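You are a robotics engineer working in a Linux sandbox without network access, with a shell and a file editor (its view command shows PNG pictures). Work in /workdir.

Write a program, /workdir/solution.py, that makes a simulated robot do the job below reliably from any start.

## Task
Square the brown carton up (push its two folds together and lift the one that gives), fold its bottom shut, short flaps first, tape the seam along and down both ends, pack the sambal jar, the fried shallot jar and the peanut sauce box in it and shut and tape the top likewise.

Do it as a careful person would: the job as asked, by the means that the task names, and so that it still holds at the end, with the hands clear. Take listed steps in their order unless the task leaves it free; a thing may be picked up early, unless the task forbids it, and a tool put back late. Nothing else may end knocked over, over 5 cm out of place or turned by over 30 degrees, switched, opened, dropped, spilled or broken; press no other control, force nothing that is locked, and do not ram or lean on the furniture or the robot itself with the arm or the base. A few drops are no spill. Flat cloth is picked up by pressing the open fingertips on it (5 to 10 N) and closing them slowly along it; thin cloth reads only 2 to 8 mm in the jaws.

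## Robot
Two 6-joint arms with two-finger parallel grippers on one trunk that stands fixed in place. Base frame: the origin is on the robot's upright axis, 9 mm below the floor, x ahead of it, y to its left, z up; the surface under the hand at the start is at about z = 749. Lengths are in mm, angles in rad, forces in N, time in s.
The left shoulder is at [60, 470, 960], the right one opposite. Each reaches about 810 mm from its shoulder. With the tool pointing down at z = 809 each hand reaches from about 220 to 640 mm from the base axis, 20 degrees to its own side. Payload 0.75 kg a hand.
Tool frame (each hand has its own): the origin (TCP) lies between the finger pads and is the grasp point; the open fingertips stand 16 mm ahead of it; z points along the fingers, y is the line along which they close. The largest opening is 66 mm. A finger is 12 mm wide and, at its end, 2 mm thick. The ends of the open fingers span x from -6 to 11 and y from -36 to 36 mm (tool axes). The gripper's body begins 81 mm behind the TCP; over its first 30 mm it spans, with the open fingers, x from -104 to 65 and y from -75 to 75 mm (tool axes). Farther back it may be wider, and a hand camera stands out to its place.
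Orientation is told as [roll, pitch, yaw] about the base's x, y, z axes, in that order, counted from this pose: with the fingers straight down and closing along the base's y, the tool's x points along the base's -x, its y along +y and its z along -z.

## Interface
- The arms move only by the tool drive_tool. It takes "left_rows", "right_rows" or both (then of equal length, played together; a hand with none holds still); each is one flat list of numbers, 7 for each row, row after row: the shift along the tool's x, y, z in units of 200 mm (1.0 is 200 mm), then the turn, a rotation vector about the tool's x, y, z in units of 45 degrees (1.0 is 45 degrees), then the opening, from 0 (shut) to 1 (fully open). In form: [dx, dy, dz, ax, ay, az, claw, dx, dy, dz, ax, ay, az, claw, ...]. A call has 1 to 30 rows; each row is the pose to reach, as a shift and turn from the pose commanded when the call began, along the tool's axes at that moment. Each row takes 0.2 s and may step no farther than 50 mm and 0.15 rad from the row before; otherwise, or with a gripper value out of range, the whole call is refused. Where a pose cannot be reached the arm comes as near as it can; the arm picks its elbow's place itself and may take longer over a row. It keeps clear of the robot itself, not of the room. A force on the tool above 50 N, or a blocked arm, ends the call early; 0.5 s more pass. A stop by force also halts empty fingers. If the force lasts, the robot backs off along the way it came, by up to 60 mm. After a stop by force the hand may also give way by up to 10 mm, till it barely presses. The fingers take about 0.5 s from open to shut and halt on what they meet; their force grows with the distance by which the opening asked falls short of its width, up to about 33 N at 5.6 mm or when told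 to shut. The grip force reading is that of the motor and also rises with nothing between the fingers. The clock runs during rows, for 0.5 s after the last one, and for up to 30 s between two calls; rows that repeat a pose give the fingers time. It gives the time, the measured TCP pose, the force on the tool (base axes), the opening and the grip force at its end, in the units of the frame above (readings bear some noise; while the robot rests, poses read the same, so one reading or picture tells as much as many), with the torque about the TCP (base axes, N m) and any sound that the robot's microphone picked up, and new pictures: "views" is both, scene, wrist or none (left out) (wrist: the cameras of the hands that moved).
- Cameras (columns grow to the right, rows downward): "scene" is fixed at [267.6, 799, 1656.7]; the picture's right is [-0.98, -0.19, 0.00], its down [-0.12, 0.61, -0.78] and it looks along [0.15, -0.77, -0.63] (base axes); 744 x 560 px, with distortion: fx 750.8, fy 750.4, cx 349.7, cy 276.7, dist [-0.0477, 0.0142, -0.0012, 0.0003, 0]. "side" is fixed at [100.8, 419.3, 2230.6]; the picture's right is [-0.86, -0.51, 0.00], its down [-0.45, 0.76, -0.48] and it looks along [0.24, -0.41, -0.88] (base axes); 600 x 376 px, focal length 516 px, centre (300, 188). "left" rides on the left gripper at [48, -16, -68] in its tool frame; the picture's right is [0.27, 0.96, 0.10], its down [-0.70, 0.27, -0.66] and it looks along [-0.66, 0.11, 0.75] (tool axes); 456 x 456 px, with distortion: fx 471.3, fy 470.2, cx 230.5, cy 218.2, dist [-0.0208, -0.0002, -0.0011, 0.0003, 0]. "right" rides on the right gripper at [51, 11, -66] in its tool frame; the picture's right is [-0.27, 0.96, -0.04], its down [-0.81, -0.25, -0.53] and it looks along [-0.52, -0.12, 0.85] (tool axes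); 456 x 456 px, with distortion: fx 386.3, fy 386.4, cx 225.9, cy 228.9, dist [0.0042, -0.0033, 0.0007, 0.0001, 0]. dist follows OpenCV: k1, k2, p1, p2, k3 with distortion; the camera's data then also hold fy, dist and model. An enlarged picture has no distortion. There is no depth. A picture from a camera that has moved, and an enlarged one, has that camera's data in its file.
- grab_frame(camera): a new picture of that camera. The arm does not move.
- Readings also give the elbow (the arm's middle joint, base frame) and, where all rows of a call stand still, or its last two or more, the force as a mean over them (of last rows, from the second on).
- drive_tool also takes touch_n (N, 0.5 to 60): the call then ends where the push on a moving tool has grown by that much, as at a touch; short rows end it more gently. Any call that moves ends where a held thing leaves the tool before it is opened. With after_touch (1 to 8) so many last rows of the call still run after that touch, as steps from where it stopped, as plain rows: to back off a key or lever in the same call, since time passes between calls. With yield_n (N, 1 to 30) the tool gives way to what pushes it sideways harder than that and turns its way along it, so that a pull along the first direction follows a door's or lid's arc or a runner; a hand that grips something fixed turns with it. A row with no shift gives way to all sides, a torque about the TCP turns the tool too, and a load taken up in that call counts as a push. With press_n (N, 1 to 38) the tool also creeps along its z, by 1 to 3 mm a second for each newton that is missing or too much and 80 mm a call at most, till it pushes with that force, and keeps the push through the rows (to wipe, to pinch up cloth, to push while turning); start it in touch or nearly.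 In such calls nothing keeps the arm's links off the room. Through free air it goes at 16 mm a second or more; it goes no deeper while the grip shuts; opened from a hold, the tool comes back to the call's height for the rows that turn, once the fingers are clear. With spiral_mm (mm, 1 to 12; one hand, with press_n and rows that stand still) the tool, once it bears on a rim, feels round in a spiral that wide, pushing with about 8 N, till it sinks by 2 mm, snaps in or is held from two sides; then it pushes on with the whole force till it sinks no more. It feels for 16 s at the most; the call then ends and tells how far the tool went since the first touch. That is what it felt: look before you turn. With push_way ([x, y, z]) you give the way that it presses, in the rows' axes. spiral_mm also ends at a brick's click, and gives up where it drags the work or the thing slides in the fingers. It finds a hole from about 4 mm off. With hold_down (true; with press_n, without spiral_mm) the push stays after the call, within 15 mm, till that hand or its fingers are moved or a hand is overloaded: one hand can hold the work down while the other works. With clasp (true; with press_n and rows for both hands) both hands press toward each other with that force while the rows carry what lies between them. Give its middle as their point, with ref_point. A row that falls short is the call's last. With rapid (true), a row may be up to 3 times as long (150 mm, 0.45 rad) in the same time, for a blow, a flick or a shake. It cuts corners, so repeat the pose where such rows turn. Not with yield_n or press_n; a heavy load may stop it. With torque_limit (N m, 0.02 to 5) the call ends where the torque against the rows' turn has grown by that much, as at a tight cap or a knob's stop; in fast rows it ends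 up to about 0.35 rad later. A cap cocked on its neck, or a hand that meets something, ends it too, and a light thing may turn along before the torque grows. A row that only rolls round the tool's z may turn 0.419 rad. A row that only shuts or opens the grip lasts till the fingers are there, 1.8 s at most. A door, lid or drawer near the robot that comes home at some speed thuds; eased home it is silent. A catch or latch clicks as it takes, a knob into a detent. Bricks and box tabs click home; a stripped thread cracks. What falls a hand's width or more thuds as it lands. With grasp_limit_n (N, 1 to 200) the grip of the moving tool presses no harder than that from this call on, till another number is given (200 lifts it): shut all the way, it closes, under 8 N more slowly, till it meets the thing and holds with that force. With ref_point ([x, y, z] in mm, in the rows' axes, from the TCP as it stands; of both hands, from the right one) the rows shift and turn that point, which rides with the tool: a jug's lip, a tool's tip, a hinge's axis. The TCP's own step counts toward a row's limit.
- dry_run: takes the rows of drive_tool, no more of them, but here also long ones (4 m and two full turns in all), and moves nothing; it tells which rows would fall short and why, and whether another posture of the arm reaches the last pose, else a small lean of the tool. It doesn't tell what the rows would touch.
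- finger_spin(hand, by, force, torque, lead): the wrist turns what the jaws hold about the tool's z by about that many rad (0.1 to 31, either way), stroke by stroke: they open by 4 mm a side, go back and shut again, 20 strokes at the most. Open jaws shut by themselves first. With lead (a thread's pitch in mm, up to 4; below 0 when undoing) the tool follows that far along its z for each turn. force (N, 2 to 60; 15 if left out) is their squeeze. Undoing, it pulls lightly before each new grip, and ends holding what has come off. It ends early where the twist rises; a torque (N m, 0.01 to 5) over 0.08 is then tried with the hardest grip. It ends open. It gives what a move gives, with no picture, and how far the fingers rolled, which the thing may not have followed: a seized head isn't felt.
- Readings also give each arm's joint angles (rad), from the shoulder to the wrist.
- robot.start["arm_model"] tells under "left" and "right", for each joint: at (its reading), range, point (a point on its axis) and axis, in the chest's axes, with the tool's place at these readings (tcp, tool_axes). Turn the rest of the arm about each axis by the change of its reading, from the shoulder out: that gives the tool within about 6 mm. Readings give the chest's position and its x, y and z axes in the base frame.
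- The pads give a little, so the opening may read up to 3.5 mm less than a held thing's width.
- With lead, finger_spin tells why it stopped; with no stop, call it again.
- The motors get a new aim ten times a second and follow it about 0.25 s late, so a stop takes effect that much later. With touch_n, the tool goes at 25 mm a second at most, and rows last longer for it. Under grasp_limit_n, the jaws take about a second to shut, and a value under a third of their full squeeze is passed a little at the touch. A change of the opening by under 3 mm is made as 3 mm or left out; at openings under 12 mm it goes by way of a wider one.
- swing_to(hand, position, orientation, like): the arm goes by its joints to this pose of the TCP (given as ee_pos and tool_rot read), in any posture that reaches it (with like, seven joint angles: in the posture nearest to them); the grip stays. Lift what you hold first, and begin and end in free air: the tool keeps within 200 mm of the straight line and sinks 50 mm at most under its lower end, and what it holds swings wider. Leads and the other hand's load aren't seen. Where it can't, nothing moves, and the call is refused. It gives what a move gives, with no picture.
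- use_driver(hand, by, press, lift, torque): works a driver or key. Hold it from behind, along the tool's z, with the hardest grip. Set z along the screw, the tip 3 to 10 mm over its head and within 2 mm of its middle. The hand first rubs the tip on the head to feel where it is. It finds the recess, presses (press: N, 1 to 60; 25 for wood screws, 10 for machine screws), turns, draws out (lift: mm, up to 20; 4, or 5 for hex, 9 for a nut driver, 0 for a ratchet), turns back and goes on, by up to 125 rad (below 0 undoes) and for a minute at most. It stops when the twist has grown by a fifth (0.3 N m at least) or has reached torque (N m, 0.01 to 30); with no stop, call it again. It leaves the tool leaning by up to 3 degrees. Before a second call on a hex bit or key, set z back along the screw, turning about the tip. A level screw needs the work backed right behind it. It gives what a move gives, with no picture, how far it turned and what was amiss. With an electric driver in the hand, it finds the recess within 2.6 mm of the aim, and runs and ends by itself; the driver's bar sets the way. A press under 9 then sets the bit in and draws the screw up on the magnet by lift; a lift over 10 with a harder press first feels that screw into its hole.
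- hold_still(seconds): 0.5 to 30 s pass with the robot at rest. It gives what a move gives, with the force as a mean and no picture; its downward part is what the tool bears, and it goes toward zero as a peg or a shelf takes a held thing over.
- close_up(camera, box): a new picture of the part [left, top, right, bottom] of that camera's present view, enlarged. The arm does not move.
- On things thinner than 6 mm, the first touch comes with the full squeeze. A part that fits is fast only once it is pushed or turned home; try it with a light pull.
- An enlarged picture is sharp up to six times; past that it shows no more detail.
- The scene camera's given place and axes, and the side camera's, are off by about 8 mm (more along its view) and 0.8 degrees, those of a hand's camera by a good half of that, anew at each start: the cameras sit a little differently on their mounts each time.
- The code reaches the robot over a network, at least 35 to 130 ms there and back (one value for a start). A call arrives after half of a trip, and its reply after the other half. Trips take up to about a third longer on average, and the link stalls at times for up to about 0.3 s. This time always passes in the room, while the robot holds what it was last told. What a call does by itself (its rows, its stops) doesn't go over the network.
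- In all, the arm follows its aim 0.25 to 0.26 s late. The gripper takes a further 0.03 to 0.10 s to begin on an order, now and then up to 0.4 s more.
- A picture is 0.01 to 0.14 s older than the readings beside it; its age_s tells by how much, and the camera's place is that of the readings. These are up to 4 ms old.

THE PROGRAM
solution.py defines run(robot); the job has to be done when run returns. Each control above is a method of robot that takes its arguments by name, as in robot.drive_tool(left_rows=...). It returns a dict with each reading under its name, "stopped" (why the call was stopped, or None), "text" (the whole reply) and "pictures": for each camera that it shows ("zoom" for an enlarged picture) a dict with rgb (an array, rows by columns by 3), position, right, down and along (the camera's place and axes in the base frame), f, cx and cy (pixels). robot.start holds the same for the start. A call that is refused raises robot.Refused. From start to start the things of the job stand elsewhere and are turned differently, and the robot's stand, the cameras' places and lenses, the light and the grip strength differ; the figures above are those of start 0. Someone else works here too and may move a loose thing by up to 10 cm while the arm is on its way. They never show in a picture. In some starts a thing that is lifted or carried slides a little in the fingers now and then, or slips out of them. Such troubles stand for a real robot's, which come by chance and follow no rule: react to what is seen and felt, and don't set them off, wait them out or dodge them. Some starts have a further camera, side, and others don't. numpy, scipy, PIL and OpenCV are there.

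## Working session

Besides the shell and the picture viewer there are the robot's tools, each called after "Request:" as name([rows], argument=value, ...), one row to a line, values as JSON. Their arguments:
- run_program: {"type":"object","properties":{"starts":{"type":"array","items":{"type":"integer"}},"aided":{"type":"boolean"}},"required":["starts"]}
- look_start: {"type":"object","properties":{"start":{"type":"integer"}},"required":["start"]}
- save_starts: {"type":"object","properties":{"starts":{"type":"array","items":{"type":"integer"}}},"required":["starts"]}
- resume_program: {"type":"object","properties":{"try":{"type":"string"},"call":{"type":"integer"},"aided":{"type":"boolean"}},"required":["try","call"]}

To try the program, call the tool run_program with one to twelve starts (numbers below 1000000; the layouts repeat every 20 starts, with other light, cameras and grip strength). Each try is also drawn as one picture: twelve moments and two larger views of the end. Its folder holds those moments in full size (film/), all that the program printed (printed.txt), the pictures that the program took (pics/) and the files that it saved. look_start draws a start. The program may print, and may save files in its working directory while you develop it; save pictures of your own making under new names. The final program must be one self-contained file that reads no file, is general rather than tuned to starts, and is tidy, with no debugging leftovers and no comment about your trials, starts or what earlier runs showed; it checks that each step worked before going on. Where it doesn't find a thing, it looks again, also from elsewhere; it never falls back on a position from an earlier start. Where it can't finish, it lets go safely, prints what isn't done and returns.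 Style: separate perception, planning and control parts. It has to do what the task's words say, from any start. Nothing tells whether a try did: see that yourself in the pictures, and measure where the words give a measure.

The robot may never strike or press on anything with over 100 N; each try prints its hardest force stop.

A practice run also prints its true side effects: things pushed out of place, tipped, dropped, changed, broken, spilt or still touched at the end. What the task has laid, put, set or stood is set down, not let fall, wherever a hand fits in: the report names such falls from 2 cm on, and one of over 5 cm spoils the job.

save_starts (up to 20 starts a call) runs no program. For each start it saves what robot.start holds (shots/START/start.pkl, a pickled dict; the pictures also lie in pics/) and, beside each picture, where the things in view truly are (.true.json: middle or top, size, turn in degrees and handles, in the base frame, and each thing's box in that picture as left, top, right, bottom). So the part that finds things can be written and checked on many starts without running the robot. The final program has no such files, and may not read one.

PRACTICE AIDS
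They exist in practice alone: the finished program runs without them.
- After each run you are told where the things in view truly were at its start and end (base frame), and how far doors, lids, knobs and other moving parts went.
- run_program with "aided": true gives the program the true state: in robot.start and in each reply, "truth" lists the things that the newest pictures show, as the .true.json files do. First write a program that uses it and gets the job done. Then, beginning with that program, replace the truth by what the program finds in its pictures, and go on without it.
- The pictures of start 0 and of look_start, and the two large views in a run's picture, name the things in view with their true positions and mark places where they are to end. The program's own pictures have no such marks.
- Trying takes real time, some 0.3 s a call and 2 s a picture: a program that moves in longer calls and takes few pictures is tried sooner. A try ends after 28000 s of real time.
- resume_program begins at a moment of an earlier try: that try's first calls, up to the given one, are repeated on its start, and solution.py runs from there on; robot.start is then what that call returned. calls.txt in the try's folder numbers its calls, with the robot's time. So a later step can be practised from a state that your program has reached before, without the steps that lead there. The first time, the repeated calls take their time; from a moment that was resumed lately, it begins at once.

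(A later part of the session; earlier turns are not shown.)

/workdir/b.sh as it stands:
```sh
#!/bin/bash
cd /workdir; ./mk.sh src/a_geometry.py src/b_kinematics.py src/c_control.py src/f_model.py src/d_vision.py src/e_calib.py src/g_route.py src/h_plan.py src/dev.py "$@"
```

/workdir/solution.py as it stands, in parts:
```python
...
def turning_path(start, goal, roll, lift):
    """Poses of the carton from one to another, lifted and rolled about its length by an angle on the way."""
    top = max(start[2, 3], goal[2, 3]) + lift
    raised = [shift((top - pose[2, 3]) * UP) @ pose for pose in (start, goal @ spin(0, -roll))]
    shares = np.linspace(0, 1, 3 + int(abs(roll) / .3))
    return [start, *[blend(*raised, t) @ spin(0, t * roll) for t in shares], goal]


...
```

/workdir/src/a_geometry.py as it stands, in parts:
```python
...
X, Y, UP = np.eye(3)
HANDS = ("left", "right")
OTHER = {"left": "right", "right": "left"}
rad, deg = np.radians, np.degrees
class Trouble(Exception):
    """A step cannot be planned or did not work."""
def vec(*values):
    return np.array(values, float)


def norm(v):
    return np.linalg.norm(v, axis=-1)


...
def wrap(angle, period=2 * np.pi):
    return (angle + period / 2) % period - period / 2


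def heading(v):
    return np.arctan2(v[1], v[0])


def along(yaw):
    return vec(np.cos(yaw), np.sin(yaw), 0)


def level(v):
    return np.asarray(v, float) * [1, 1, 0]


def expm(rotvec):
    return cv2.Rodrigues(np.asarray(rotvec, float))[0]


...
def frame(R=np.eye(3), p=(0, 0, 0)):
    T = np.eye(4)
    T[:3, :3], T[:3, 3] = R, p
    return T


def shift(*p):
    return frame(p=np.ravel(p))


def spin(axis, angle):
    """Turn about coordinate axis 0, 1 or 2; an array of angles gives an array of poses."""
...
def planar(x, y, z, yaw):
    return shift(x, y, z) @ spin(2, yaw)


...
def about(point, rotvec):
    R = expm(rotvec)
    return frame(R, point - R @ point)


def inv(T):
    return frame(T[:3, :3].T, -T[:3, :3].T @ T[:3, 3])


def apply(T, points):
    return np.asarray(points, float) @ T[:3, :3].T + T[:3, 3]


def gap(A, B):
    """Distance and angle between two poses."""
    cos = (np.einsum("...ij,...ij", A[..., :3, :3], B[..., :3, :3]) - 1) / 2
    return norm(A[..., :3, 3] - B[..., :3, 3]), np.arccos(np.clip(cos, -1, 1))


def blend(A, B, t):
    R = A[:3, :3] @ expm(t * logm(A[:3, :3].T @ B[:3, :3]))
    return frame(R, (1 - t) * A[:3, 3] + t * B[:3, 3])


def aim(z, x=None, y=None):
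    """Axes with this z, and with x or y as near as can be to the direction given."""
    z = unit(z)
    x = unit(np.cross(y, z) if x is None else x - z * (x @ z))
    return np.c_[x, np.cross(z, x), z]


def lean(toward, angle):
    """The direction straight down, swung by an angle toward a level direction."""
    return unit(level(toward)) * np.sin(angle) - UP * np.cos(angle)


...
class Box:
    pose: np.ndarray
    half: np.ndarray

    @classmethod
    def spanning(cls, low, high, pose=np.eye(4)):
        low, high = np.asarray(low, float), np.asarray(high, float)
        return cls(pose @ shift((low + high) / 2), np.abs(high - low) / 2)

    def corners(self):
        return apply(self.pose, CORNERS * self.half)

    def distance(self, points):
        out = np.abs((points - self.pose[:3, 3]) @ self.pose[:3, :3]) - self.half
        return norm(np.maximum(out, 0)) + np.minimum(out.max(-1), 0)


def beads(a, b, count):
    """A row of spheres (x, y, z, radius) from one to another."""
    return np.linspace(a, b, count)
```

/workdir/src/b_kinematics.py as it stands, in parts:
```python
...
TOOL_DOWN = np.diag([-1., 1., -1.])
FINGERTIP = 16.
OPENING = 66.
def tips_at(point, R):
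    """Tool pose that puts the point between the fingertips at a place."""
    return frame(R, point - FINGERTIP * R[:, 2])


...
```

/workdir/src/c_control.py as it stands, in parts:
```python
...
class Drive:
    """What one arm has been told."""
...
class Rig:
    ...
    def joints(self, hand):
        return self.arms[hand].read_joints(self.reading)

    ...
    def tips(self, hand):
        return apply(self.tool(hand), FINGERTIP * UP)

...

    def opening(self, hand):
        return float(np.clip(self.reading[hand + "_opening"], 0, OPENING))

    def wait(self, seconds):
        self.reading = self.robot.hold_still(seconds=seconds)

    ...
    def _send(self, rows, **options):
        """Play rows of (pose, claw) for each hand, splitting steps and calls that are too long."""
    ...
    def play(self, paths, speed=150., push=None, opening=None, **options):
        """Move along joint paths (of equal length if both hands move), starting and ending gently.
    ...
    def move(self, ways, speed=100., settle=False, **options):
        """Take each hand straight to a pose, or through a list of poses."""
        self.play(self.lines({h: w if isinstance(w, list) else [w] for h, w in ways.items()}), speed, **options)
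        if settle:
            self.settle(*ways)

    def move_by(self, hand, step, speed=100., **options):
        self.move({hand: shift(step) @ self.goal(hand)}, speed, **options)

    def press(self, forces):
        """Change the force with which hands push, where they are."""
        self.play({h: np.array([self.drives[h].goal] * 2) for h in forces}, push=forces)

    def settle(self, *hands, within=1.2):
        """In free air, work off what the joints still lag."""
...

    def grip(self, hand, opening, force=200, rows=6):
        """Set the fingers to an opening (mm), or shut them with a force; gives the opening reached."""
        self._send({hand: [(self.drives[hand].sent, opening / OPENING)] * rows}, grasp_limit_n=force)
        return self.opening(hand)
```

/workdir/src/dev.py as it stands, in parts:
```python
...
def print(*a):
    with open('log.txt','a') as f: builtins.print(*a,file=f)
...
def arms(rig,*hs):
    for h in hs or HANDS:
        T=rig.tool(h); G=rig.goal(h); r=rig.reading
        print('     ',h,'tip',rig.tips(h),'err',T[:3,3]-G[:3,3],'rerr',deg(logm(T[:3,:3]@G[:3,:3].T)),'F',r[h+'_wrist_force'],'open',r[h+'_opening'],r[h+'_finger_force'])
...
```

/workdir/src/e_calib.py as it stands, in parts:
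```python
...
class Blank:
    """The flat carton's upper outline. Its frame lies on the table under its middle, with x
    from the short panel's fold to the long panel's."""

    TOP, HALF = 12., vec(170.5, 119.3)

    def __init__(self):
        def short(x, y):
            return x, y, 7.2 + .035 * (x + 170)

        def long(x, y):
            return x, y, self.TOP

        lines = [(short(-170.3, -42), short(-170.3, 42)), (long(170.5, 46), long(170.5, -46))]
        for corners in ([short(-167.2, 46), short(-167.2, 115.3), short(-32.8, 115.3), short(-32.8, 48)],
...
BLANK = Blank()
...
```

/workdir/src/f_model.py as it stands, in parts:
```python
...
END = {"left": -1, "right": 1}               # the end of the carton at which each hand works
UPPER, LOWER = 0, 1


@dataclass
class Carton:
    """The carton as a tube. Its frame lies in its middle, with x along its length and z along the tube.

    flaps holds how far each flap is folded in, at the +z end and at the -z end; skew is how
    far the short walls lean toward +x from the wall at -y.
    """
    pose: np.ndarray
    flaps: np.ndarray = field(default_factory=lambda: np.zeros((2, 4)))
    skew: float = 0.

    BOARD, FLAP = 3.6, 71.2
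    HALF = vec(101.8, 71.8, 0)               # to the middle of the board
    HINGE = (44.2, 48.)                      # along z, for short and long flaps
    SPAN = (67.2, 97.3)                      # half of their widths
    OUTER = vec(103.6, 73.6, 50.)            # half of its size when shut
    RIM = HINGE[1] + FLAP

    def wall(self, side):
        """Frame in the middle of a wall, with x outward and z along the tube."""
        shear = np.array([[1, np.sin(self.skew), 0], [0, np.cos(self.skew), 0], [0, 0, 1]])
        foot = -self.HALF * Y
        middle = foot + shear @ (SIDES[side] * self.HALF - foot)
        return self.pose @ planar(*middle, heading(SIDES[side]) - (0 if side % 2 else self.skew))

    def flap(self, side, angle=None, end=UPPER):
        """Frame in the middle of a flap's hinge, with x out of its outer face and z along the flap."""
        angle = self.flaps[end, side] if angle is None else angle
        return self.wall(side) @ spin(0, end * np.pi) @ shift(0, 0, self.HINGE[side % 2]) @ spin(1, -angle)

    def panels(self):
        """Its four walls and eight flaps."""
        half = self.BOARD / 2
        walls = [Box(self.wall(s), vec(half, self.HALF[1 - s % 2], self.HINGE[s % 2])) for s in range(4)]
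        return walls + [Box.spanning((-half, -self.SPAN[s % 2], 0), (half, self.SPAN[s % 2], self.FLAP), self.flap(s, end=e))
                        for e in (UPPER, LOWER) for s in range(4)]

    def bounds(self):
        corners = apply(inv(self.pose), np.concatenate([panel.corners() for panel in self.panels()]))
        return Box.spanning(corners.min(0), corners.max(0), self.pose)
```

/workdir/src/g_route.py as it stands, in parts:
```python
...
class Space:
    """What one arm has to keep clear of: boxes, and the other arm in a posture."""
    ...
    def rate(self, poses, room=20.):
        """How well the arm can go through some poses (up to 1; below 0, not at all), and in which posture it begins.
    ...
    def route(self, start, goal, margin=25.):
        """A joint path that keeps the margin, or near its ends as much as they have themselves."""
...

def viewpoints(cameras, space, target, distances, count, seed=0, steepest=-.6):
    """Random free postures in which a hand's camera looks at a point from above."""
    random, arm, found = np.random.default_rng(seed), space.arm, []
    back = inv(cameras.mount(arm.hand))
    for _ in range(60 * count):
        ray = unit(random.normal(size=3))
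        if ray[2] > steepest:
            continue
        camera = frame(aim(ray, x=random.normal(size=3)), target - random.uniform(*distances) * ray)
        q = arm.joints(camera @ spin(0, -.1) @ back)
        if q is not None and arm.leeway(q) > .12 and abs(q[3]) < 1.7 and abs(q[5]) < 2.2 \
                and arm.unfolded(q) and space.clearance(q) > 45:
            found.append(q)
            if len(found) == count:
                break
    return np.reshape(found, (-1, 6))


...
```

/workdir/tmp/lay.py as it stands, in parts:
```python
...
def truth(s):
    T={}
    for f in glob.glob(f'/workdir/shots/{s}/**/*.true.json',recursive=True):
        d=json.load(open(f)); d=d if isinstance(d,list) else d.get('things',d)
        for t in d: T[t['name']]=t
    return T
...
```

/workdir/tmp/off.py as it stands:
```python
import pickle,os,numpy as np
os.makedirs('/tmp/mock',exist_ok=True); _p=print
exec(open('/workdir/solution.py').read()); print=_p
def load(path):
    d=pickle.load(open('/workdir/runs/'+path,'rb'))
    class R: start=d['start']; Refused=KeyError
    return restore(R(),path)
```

View /workdir/tmp/lay.png

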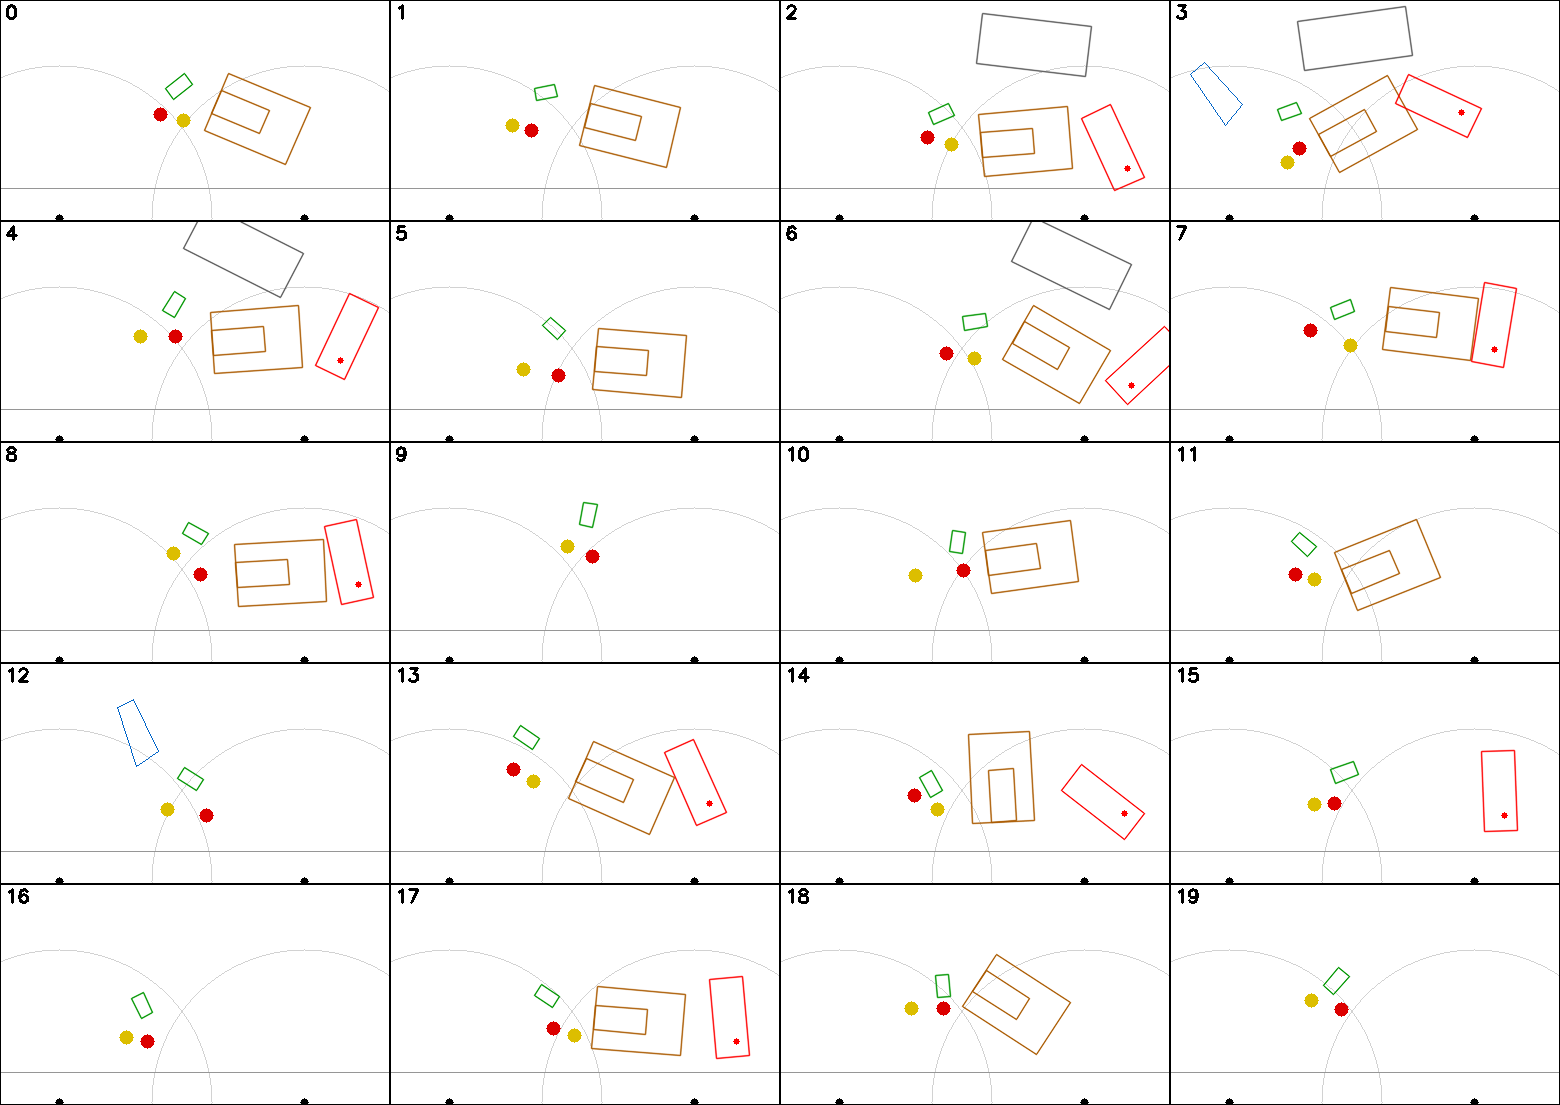

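```bash
cd /workdir && cat tmp/tops.py && python3 tmp/tops.py
```

```text
exec(open('/workdir/tmp/off.py').read())
import sys; sys.path.insert(0,'/workdir/tmp'); from lay import truth
ims=[]
for s in range(20):
    st=pickle.load(open(f'/workdir/shots/{s}/start.pkl','rb')); T=truth(s); z=T['sambal jar']['foot_top_z'][0]
    c='side' if 'side' in st['pictures'] else 'scene'
    v=View(st['pictures'][c],c); cell=5
    ys=np.arange(750,-1000,-cell); xs=np.arange(950,50,-cell)
    P=np.stack(np.broadcast_arrays(xs[:,None],ys[None],z),-1).astype(float)
    im=np.ascontiguousarray(sample(v.rgb,v.project(P))[...,::-1])
    for x in (200,300,400): 
        for y in range(-800,700,100): cv2.circle(im,((750-y)//cell,(950-x)//cell),1,(0,255,0) if y else (255,0,0),-1)
    cv2.putText(im,f'{s} {c}',(5,18),0,.6,(0,0,255),2); ims.append(im)
cv2.imwrite('/workdir/tmp/m.png',np.vstack([np.hstack(ims[i:i+4]) for i in range(0,20,4)]))
```

View /workdir/tmp/m.png

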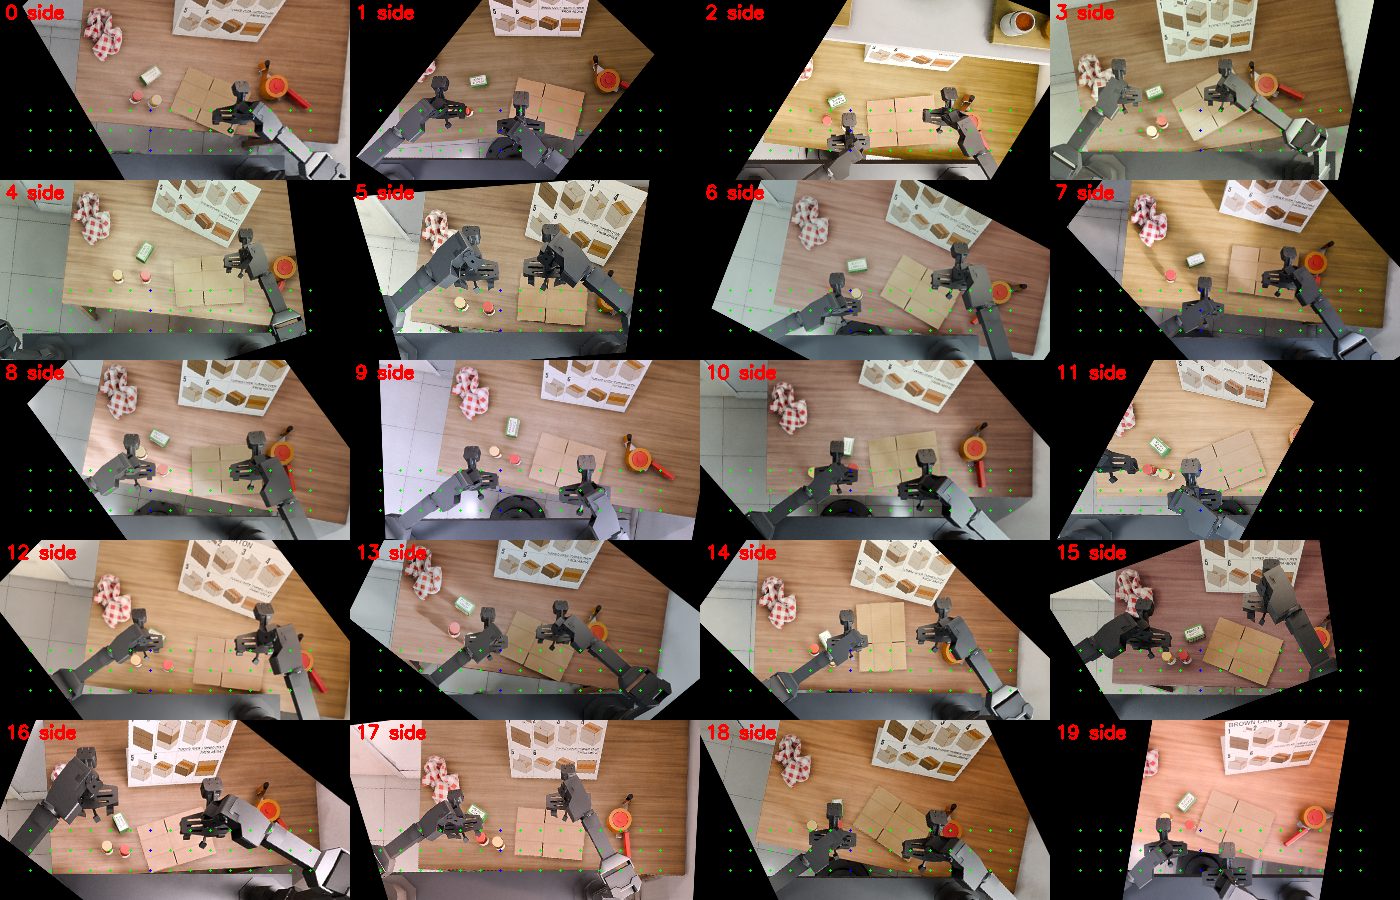

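```bash
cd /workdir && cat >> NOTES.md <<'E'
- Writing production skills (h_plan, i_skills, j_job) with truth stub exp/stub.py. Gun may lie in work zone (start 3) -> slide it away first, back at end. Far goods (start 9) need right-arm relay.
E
python3 - <<'E'
s=open('src/f_model.py').read()
s=s.replace('''UPPER, LOWER = 0, 1
''','''FAR, NEAR = 1, 3                             # its long sides, as it stands before the robot
UPPER, LOWER = 0, 1
''')
s=s.replace('''    def wall(self, side):''','''    @classmethod
    def lying(cls, base, skew):
        """The tube on a long wall, given a level frame on the table under that wall's middle."""
        return cls(base @ shift(cls.OUTER[1] * UP) @ spin(0, np.pi / 2), skew=skew)

    def base(self, table):
        return planar(*self.pose[:2, 3], table, heading(self.pose[:, 0]))

    def turned_over(self):
        """The same carton with its frame's z toward its other end."""
        return Carton(self.pose @ spin(0, np.pi), self.flaps[::-1, [0, 3, 2, 1]])

    def wall(self, side):''')
s+='''

@dataclass
class Good:
    """A jar or box to be packed. Its frame lies under its middle, with x along a box's long side."""
    name: str
    pose: np.ndarray
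    size: np.ndarray
    round: bool

    def box(self):
        return Box(self.pose @ shift(self.size[2] / 2 * UP), self.size / 2)

    def spheres(self):
        radius = self.size[1] / 2 + 5
        ends = vec(0, 0, self.size[2] / 2 - 20) if self.round else vec(self.size[0] / 2 - 20, 0, 0)
        return np.c_[apply(self.box().pose, [-ends, ends]), [radius, radius]]


@dataclass
class Gun:
    """The tape gun. As it lies on its side, its frame is under its middle, with x from handle to head."""
    pose: np.ndarray

    ROLLER, ROLLER_RADIUS = vec(141.5, -49.5, 29), 12.
    ROLL, ROLL_RADIUS = vec(36, 9.5, 0), 54.
    MASS, BALANCE = .4, vec(25, 0, 29)
    GRASP = tips_at(vec(-38, -18, 22), TOOL_DOWN)

    def boxes(self):
        spans = [((-18, -45, 0), (90, 64, 56)), ((80, -62, 0), (154, -10, 58)), ((-153, -30, 0), (-18, -6, 46))]
        return [Box.spanning(*span, self.pose) for span in spans]

    def spheres(self):
        spheres = np.r_[[(*(self.ROLL + 32 * along(a) + 29 * UP), 30) for a in np.arange(8) * np.pi / 4],
                        *[beads((135, -42, z, 20), (105, -28, z, 22), 2) for z in (14, 44)],
                        beads((-140, -18, 29, 20), (-30, -18, 29, 20), 6)]
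        return np.c_[apply(self.pose, spheres[:, :3]), spheres[:, 3]]


@dataclass
class Scene:
    """What is known of the table and the things on it."""
    table: float
    fixtures: list                   # boxes round what is to be left alone
    carton: Carton = None
    gun: Gun = None
    goods: dict = field(default_factory=dict)
    bare: object = None              # function: how far points lie inside the bare table top

    def boxes(self, *but):
        things = {name: [good.box()] for name, good in self.goods.items()}
        things["table"] = [Box.spanning((150, -1200, 0), (1500, 900, self.table))]
        things["carton"] = self.carton.panels() if self.carton else []
        things["gun"] = self.gun.boxes() if self.gun else []
        return self.fixtures + [box for name, boxes in things.items() if name not in but for box in boxes]
'''
open('src/f_model.py','w').write(s)
E
cat > src/h_plan.py <<'E'

# ======================================================================================
# Planning: where things go
# ======================================================================================

# Places (x, y, heading) for the carton at which both arms reach all that a step needs.
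SQUARING, FOLDING, TAPING = (420, -45, rad(-85)), (420, 15, rad(-88)), (420, -55, rad(-64))
GUN_AT_EASE = (430, -590, rad(20))
REST = {hand: frame(TOOL_DOWN, (300, -640 * END[hand], 1060)) for hand in HANDS}


def station(place, z):
    return planar(*place[:2], z, place[2])


def work_zone(table):
    """Boxes round what the carton and the hands sweep low over the table."""
    spans = [(SQUARING, (-245, -125, 0), (250, 125, 200)), (SQUARING, (0, -35, 0), (385, 35, 200)),
             (FOLDING, (-165, -140, 0), (165, 125, 200)), (FOLDING, (-232, -78, 55), (232, 78, 200)),
             (FOLDING, (-230, -35, 0), (230, 35, 200)), (FOLDING, (-365, -32, 62), (365, 32, 200)),
             (TAPING, (-125, -90, 0), (125, 90, 200)), (TAPING, (-285, -30, 0), (285, 30, 200))]
    return [Box.spanning(low, high, station(place, table)) for place, low, high in spans]


def room_round(box, boxes):
    """How far a box is from some others."""
    grid = np.meshgrid(*[np.linspace(-h, h, int(h / 12) + 2) for h in box.half])
    points = apply(box.pose, np.stack(grid, -1).reshape(-1, 3))
    return min(other.distance(points).min() for other in boxes)


def spots(scene, good, boxes, xs, ys):
    """Poses on the bare table for a good, each with the room that it has there."""
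    boxes = boxes + scene.boxes("table", good.name)
    for x, y, yaw in itertools.product(xs, ys, (0,) if good.round else (0, np.pi / 2)):
        there = replace(good, pose=planar(x, y, scene.table, yaw))
        spheres = there.spheres()
        inside = (scene.bare(spheres[:, :3]) - spheres[:, 3]).min()
        if inside > 0:
            yield min(inside, room_round(there.box(), boxes)), there


def plan_parking(scene, arm):
    """For each good a place out of the work zone at which an arm reaches it straight from above."""
    zone, options = work_zone(scene.table), []
    for good in scene.goods.values():
        found = [(min(room_round(good.box(), zone), 32), good)]
        found += [(min(room, 30) - norm(there.pose[:3, 3] - good.pose[:3, 3]) / 200, there)
                  for room, there in spots(scene, good, zone, range(280, 620, 16), range(120, 480, 16))]
        found = [(room, there) for room, there in found if 270 < norm(level(there.pose[:3, 3] - arm.shoulder)) < 550]
        options.append(sorted(found, key=lambda option: -option[0])[:160])
    if not all(options):
        raise Trouble("there is no room to set the goods aside")
    rooms = list(np.ix_(*[[room for room, _ in found] for found in options]))
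    spheres = [np.array([there.spheres() for _, there in found]) for found in options]
    for i, j in itertools.combinations(range(len(options)), 2):
        a, b = spheres[i][:, None, :, None], spheres[j][None, :, None]
        between = (norm(a[..., :2] - b[..., :2]) - a[..., 3] - b[..., 3]).min((2, 3))
        between -= 0 if options[i][0][1].round and options[j][0][1].round else 15
        rooms.append(np.minimum(between, 32).reshape(np.broadcast_shapes(rooms[i].shape, rooms[j].shape)))
    worth = sum(-np.exp(-room / 5) for room in rooms)
    return [found[k][1] for found, k in zip(options, np.unravel_index(worth.argmax(), worth.shape))]


def plan_handover(scene, good):
    """A place between both arms for a good that only one of them reaches."""
    found = list(spots(scene, good, [], range(330, 520, 16), range(-60, 130, 16)))
    if not found:
        raise Trouble(f"there is no room to pass the {good.name} on")
    return max(found, key=lambda spot: min(spot[0], 40) - norm(spot[1].pose[:2, 3] - (400, 20)) / 10)[1]


def plan_gun_aside(scene):
    """The nearest pose toward the right arm's side at which the gun is out of the work zone."""
    poses = [blend(scene.gun.pose, station(GUN_AT_EASE, scene.table), t) for t in (0, .4, .6, .8, 1)]
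    zone = work_zone(scene.table)
    return max(poses, key=lambda pose: min(15, *(room_round(box, zone) for box in Gun(pose).boxes())))


def plan_drag(scene):
    """Poses of the flat carton's base on its way to where it is squared up, turning it where there is room."""
    start, goal = scene.carton.base(scene.table), station(SQUARING, scene.table)
    middle, boxes = shift(BLANK.OFFSET * X), scene.boxes("table", "carton")

    def way(lateness):
        return [frame(blend(start, goal, t ** lateness)[:3, :3], blend(start @ middle, goal @ middle, t)[:3, 3])
                for t in np.linspace(0, 1, 9)]

    def room(poses):
        return sum(min(20, room_round(Box(pose, vec(*BLANK.HALF, 10)), boxes)) for pose in poses)

    return max(map(way, (1, 3, .5)), key=room)


# ======================================================================================
# Planning: how the hands take hold and move
# ======================================================================================

@dataclass
class Reach:
    """Tool poses for one hand, how well its arm goes through them, and its posture at the first."""
    rating: float
    posture: np.ndarray
    poses: list


def best_reach(space, ways, room=20.):
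    return max((Reach(*space.rate(poses, room), poses) for poses in ways), key=lambda reach: reach.rating)


def grasp_of(good, yaw, tilt):
    """Tool pose round a good's top, with the fingers swung by a tilt toward a direction of its frame."""
    depth = (14 if good.round else 19) * (1 - tilt / 6)
    return good.pose @ spin(2, yaw) @ tips_at(vec(5 * np.sin(tilt), 0, good.size[2] - depth), aim(lean(X, tilt), y=Y))


def plan_grasp(space, good, tilt):
    """The way down to a good: from high above it, by just above it, to round it."""
    outward = heading(good.pose[:3, 3] - space.arm.shoulder) - heading(good.pose[:, 0])
    yaws = outward + rad([0, 30, -30, 60, -60, 90, -90, 135, -135]) if good.round else wrap(vec(0, np.pi) - outward) + outward
    grasps = [grasp_of(good, yaw, tilt) for yaw in sorted(yaws, key=lambda yaw: abs(yaw - outward))]
    return best_reach(space, [[shift(z * UP) @ grasp for z in (110, 42, 0)] for grasp in grasps], 15)


def plan_carry(space, good, there):
    """The ways down to a good and to a new place for it."""
    tilts = rad([0, 20, 40, 55])
    plans = [(plan_grasp(space, good, tilt), plan_grasp(space, there, tilt)) for tilt in tilts]
    return max(zip(plans, tilts), key=lambda plan: min(r.rating for r in plan[0]) * (1 - plan[1] / 2))[0]


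def plan_packing(space, carton, good, slot):
    """The ways down to a good and into the carton, and the good as packed.

    The box stands across the middle (slot 0), a jar at each end (slots -1 and 1). The hand's
    wide parts stay over the side whose flap is bent open.
    """
    inner = Carton.HALF[0] - Carton.BOARD / 2
    place = (slot * (inner - max(good.size[0] / 2, 28) - 5), -18) if slot else (0, -12)
    floor = 2 * Carton.BOARD - Carton.OUTER[2]
    there = replace(good, pose=carton.pose @ planar(*place, floor, heading(slot * X if slot else -Y)))
    plans = []
    for tilt in rad([15, 22, 30] if slot > 0 else [0]):
        grasp, inward = grasp_of(there, 0, tilt), -slot * carton.pose[:3, 0]
        way = [shift(z * UP + d * inward) @ grasp for z, d in ((190, 22), (90, 22), (55, 0), (0, 0))]
        plans.append((plan_grasp(space, good, tilt), best_reach(space, [way], 4)))
    return *max(plans, key=lambda plan: min(reach.rating for reach in plan)), there


def stop_pose(base, tilt, height=0.):
    """The left hand with its fingertips' edges at the flat carton's left fold."""
    R = aim(lean(X, tilt), x=-X)
    return base @ tips_at(vec(-114, 0, height) - 6 * R[:, 0], R)


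def scoop_pose(base, place, height, toward):
    """The right hand, pointing in a direction, with its outer fingertip at a place along the flat carton."""
    R = aim(toward, x=-Y)
    return base @ tips_at(vec(place, 0, height) + OPENING / 2 * R[:, 1], R)


def turning_path(start, goal, roll, lift):
    """Poses of the carton from one to another, lifted and rolled about its length by an angle on the way."""
    top = max(start[2, 3], goal[2, 3]) + lift
    raised = [shift((top - pose[2, 3]) * UP) @ pose for pose in (start, goal @ spin(0, -roll))]
    shares = np.linspace(0, 1, 3 + int(abs(roll) / .3))
    return [start, *[blend(*raised, t) @ spin(0, t * roll) for t in shares], goal]


def clasp_poses(hand, path, line, offset):
    """Tool poses that bring the open fingertips to a short wall of the carton, keep them there along its path, and leave.

    The fingertips lie along a line, at an offset from the wall's middle (both in the carton's
    frame). The hand rocks about that line, so that at either end it comes from a little above,
    or else from its own arm's side. From farther above it would slip.
    """
    inward = -END[hand] * X

    def rock(pose):
        toward = heading(pose[:3, :3] @ inward)
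        aside = np.clip(wrap(END[hand] * rad(75) - toward), -.2, .2)
        wish = pose[:3, :3].T @ lean(along(toward + aside), rad(81))
        return np.arctan2(np.cross(inward, wish) @ line, inward @ wish)

    rocks = np.linspace(rock(path[0]), rock(path[-1]), len(path) - 2)
    poses = [pose @ tips_at(offset - (Carton.OUTER[0] + 6 * abs(np.sin(r))) * inward, expm(r * line) @ aim(inward, y=line))
             for pose, r in zip(path, [rocks[0], *rocks, rocks[-1]])]
    come, leave = (END[hand] * pose[:3, 0] for pose in (path[0], path[-1]))
    return [shift(22 * come + 10 * UP) @ poses[0], *poses, shift(12 * leave) @ poses[-1], shift(35 * leave + 50 * UP) @ poses[-1]]


def plan_clasp(spaces, start, goal, rolls, lift, holds):
    """Each hand's reach for carrying the carton between both, with the best of some rolls and holds (line, offset)."""
    plans = []
    for roll, (line, offset) in itertools.product(rolls, holds):
        path = turning_path(start, goal, roll, lift)
        plans.append({h: best_reach(spaces[h], [clasp_poses(h, path, way, offset) for way in (line, -line)], 8) for h in HANDS})
    return max(plans, key=lambda plan: min(reach.rating for reach in plan.values()))


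def straddle_pose(carton, hand, place, roll, opening):
    """A hand with its lower fingertip over a short flap and its upper finger outside the far long flap.

    place is that fingertip's distance from the carton's middle and its height over the long flaps' hinges.
    """
    end, pitch = END[hand], rad(32)
    across = np.cos(roll) * Y + np.sin(roll) * vec(-end * np.sin(pitch), 0, np.cos(pitch))
    lower = vec(end * place[0], 28, Carton.HINGE[1] + place[1])
    return carton.pose @ tips_at(lower + across * (opening / 2 + 1), aim(lean(-end * X, np.pi / 2 - pitch), y=end * across))


def on_short_flap(angle, lever):
    """The place of a fingertip on a short flap's outer face."""
    return 100 - lever * np.sin(angle) + 5 * np.cos(angle), -3.8 + lever * np.cos(angle) + 5 * np.sin(angle)


def flap_poses(carton, side, angles, point, R):
    """Tool poses (axes R in the carton's frame) with the fingertips at a point of a flap's frame as it turns."""
    return [tips_at(apply(carton.flap(side, angle), point), carton.pose[:3, :3] @ R) for angle in angles]


def astride_pose(carton, height):
    """The left hand with one fingertip on each long flap."""
    return carton.pose @ tips_at(vec(-55, 0, 53.6 + height), aim(lean(X, rad(30)), x=-X))


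def steadying_pose(carton, height):
    """The left hand on the shut carton's far edge, beside the gun's way."""
    return carton.pose @ tips_at(vec(-70, 58 + height / 2, 53.6 + height),
                                 aim(lean(along(rad(-50)), rad(60)), x=-UP)) @ spin(2, rad(270))


def taping_pose(carton, place, height, pitch):
    """Tool pose that hangs the gun over the seam, with its roller's axis at a place along the carton and a height."""
    R = np.c_[-UP, X, -Y] @ spin(2, -pitch)[:3, :3]
    return carton.pose @ frame(R, vec(place, 0, height) - R @ Gun.ROLLER)


def gun_lift(gun, table, ease):
    """Poses of the gun from lying to hanging from its handle.

    Lifted flat it would tip in the fingers, so it is first slid toward where the arm is at
    ease, and stood up on its roll's rim.
    """
    spot = blend(gun.pose, station(GUN_AT_EASE, table), ease)

    def rolled(angle, height=2.):
        return shift(height * UP) @ spot @ about(Gun.ROLL + Gun.ROLL_RADIUS * Y, -rad(angle) * X)

    return [gun.pose, *map(rolled, (0, 20, 40, 60)), rolled(80, 60), rolled(90, 170) @ about(Gun.GRASP[:3, 3], rad(60) * UP)]


def plan_gun_lift(space, gun, table):
    """The way down to the gun and on with it until it hangs."""
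    reaches = []
    for ease in (0, .35, .7, 1):
        poses = [pose @ Gun.GRASP for pose in gun_lift(gun, table, ease)]
        reaches.append(best_reach(space, [[shift(70 * UP) @ poses[0], *poses]], 15))
    return max(reaches, key=lambda reach: min(reach.rating, .6))
E
cat > src/i_skills.py <<'E'

# ======================================================================================
# Control: the skills
# ======================================================================================

class Skills:
    """What the hands do to the things. Each skill begins and ends with empty hands in free air."""

    def __init__(self, rig, eyes):
        self.rig, self.eyes, self.scene = rig, eyes, eyes.scene

    def space(self, hand, *but, opening=OPENING):
        """What a hand has to keep clear of while it works on some things."""
        other = OTHER[hand]
        return Space(self.rig, hand, self.scene.boxes(*but), self.rig.arms[other].joints(REST[other]), opening)

    def begin(self, hand, reach, opening=None, but=(), speed=220.):
        """Bring a hand to the first pose of a reach."""
        if reach.rating <= 0:
            raise Trouble(f"the {hand} hand cannot reach its work")
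        if opening is not None:
            self.rig.open(hand, opening)
        travel(self.rig, hand, reach.posture, self.scene.boxes(*but), speed)

    def begin_at_carton(self, hand, poses, opening):
        self.begin(hand, best_reach(self.space(hand, "carton", *self.scene.packed, opening=opening), [poses]), opening)

    # ---- The goods

    def carry(self, hand, name, pick, put, there):
        """Take a good by one reach and set it down by another."""
        rig = self.rig
        if put.rating <= 0:
            raise Trouble(f"the {name} cannot be set down where it should")
        planned = self.scene.goods[name].pose
        self.begin(hand, pick, OPENING)
        rig.move({hand: pick.poses[1]}, settle=True)
        good = self.eyes.check_good(name, hand)
        above, hover, grasp = (good.pose @ inv(planned) @ pose for pose in pick.poses)
        rig.move({hand: [hover, grasp]}, 50)
        width = rig.grip(hand, 20 if good.round else 15)
        if not .6 * good.size[1] < width < good.size[1] + 8:
            raise Trouble(f"the fingers missed the {name}")
        rig.take(hand, good.spheres(), .2, good.box().pose[:3, 3])
        rig.move({hand: above})
        rig.check_hold(hand, width)
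        self.begin(hand, put, but=[name], speed=160)
        rig.settle(hand)
        rig.move({hand: [*put.poses[1:-1], shift(14 * UP) @ put.poses[-1]]}, 90)
        rig.check_hold(hand, width)
        rig.move({hand: put.poses[-1]}, 30, push={hand: -4 * UP})
        rig.release(hand, min(width + 14, OPENING))
        self.scene.goods[name] = replace(good, pose=there.pose)
        rig.move({hand: put.poses[-2::-1]}, 120)

    # ---- The flat carton

    def drag_carton(self):
        """Slide the flat carton under the fingertips to where it is squared up."""
        rig, way = self.rig, plan_drag(self.scene)
        holds = [tips_at(vec(0, 0, 10 + 6 * np.sin(tilt)), aim(lean(Y, tilt), y=side * X))
                 for tilt in rad([0, 14]) for side in (-1, 1)]
        reach = best_reach(self.space("right", "carton"),
                           [[shift(40 * UP) @ way[0] @ hold, *[pose @ hold for pose in way]] for hold in holds], 8)
        self.begin("right", reach, OPENING)
        rig.settle("right")
        self.eyes.check_carton()
        rig.move({"right": reach.poses[1]}, 40)
        rig.press({"right": -8 * UP})
        rig.move({"right": reach.poses[2:]}, 70)
        self.scene.carton = Carton.lying(station(SQUARING, self.scene.table), self.scene.carton.skew)
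        rig.relax("right")
        rig.move_by("right", 70 * UP)

    def square_carton(self):
        """Push the folds together, lift the right one and lay the tube over till its creases keep it square."""
        rig, base = self.rig, self.scene.carton.base(self.scene.table)
        length = base[:3, 0]

        def low(place, height):
            return scoop_pose(base, place, height, lean(-X, rad(45)))

        def swung(angle, toward, rise=2.6):
            return scoop_pose(base, hinge + 140 * np.cos(rad(angle)), rise + 140 * np.sin(rad(angle)), toward)

        stop = [stop_pose(base, rad(tilt)) for tilt in (24, 32, 42, 50, 50)]
        self.begin_at_carton("left", [shift(40 * UP) @ stop[0]], OPENING)
        self.begin_at_carton("right", [low(262, 40)], OPENING)
        rig.settle(*HANDS)
        self.eyes.check_carton()
        rig.move({"left": stop[0], "right": low(262, 1.4)}, 40)
        rig.press({"left": -10 * UP, "right": -5 * UP})
        base = shift(np.clip(rig.lag("right")[2], -4, 4) * UP) @ base
        rig.move({"right": low(262, 16)}, 40, push={"right": 0 * UP})
        rig.move({"right": low(252, 7.5)}, 40, settle=True)
        rig.move({"right": low(234, 7.5)}, 30)
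        hinge = 94 + rig.lag("right") @ length
        for angle, force in ((3, 10), (6, 14), (12, 13), (20, 9), (32, 5)):
            rig.move({"right": swung(angle, lean(-X, rad(45)))}, 40, push={"right": -force * length})
        for (angle, force, tilt), pose in zip(((50, 3, 35), (70, 2, 22), (85, 2, 12), (98, 2, 5)), stop[1:]):
            rig.move({"left": pose, "right": swung(angle, lean(-X, rad(tilt)))}, 50,
                     push={"left": -4 * UP, "right": -force * length})
        rig.move({"right": swung(98, -UP)}, 50, push={"right": -2 * length - 10 * UP})
        rig.relax("left")
        rig.move_by("left", 150 * UP - 130 * length)
        over = [swung(angle, lean(Y, rad(15)), 6) for angle in np.linspace(100, 133, 6)]
        rig.move({"right": over[1:]}, 50, push={"right": -length - 4 * UP})
        rig.wait(12)
        rig.move({"right": over[::-1]}, 50, push={"right": -2 * UP})
        rig.move({"right": swung(96, lean(Y, rad(15)), 26)}, 50, push={"right": 0 * UP})
        rig.move_by("right", 50 * UP)
        self.scene.carton = Carton.lying(self.scene.carton.base(self.scene.table), 0.)

    # ---- The squared carton

    def clasp_carton(self, goal, rolls, lift, holds, force=8.):
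        """Take the carton by its short walls between both hands and set it down at a pose."""
        rig, start = self.rig, self.scene.carton.pose
        spaces = {h: self.space(h, "carton", *self.scene.packed, opening=60) for h in HANDS}
        plan = plan_clasp(spaces, start, goal, rolls, lift, holds)

        def part(index):
            return {h: plan[h].poses[index] for h in HANDS}

        def squeeze(pose):
            return {h: -force * END[h] * pose[:3, 0] for h in HANDS}

        for hand in HANDS:
            self.begin(hand, plan[hand], 60)
        rig.settle(*HANDS)
        self.eyes.check_carton()
        rig.move(part(1), 40)
        rig.press(squeeze(start))
        rig.move(part(2), 60)
        rig.move(part(slice(3, -3)), 80, push=squeeze(goal))
        rig.move(part(-3), 50)
        self.scene.carton = replace(self.scene.carton, pose=goal)
        rig.relax(*HANDS)
        rig.move(part(slice(-2, None)), 60)

    def fold_flaps(self):
        """Fold the upper short flaps in and the long ones over them, and hold those down till their creases set.

        Short flaps that are let go spring up and block the long ones. So each hand holds one
        down with a finger while its other finger brings the far long flap over it.
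        """
        rig, carton = self.rig, self.scene.carton
        length = carton.pose[:3, 0]

        def straddle(hand, keys):
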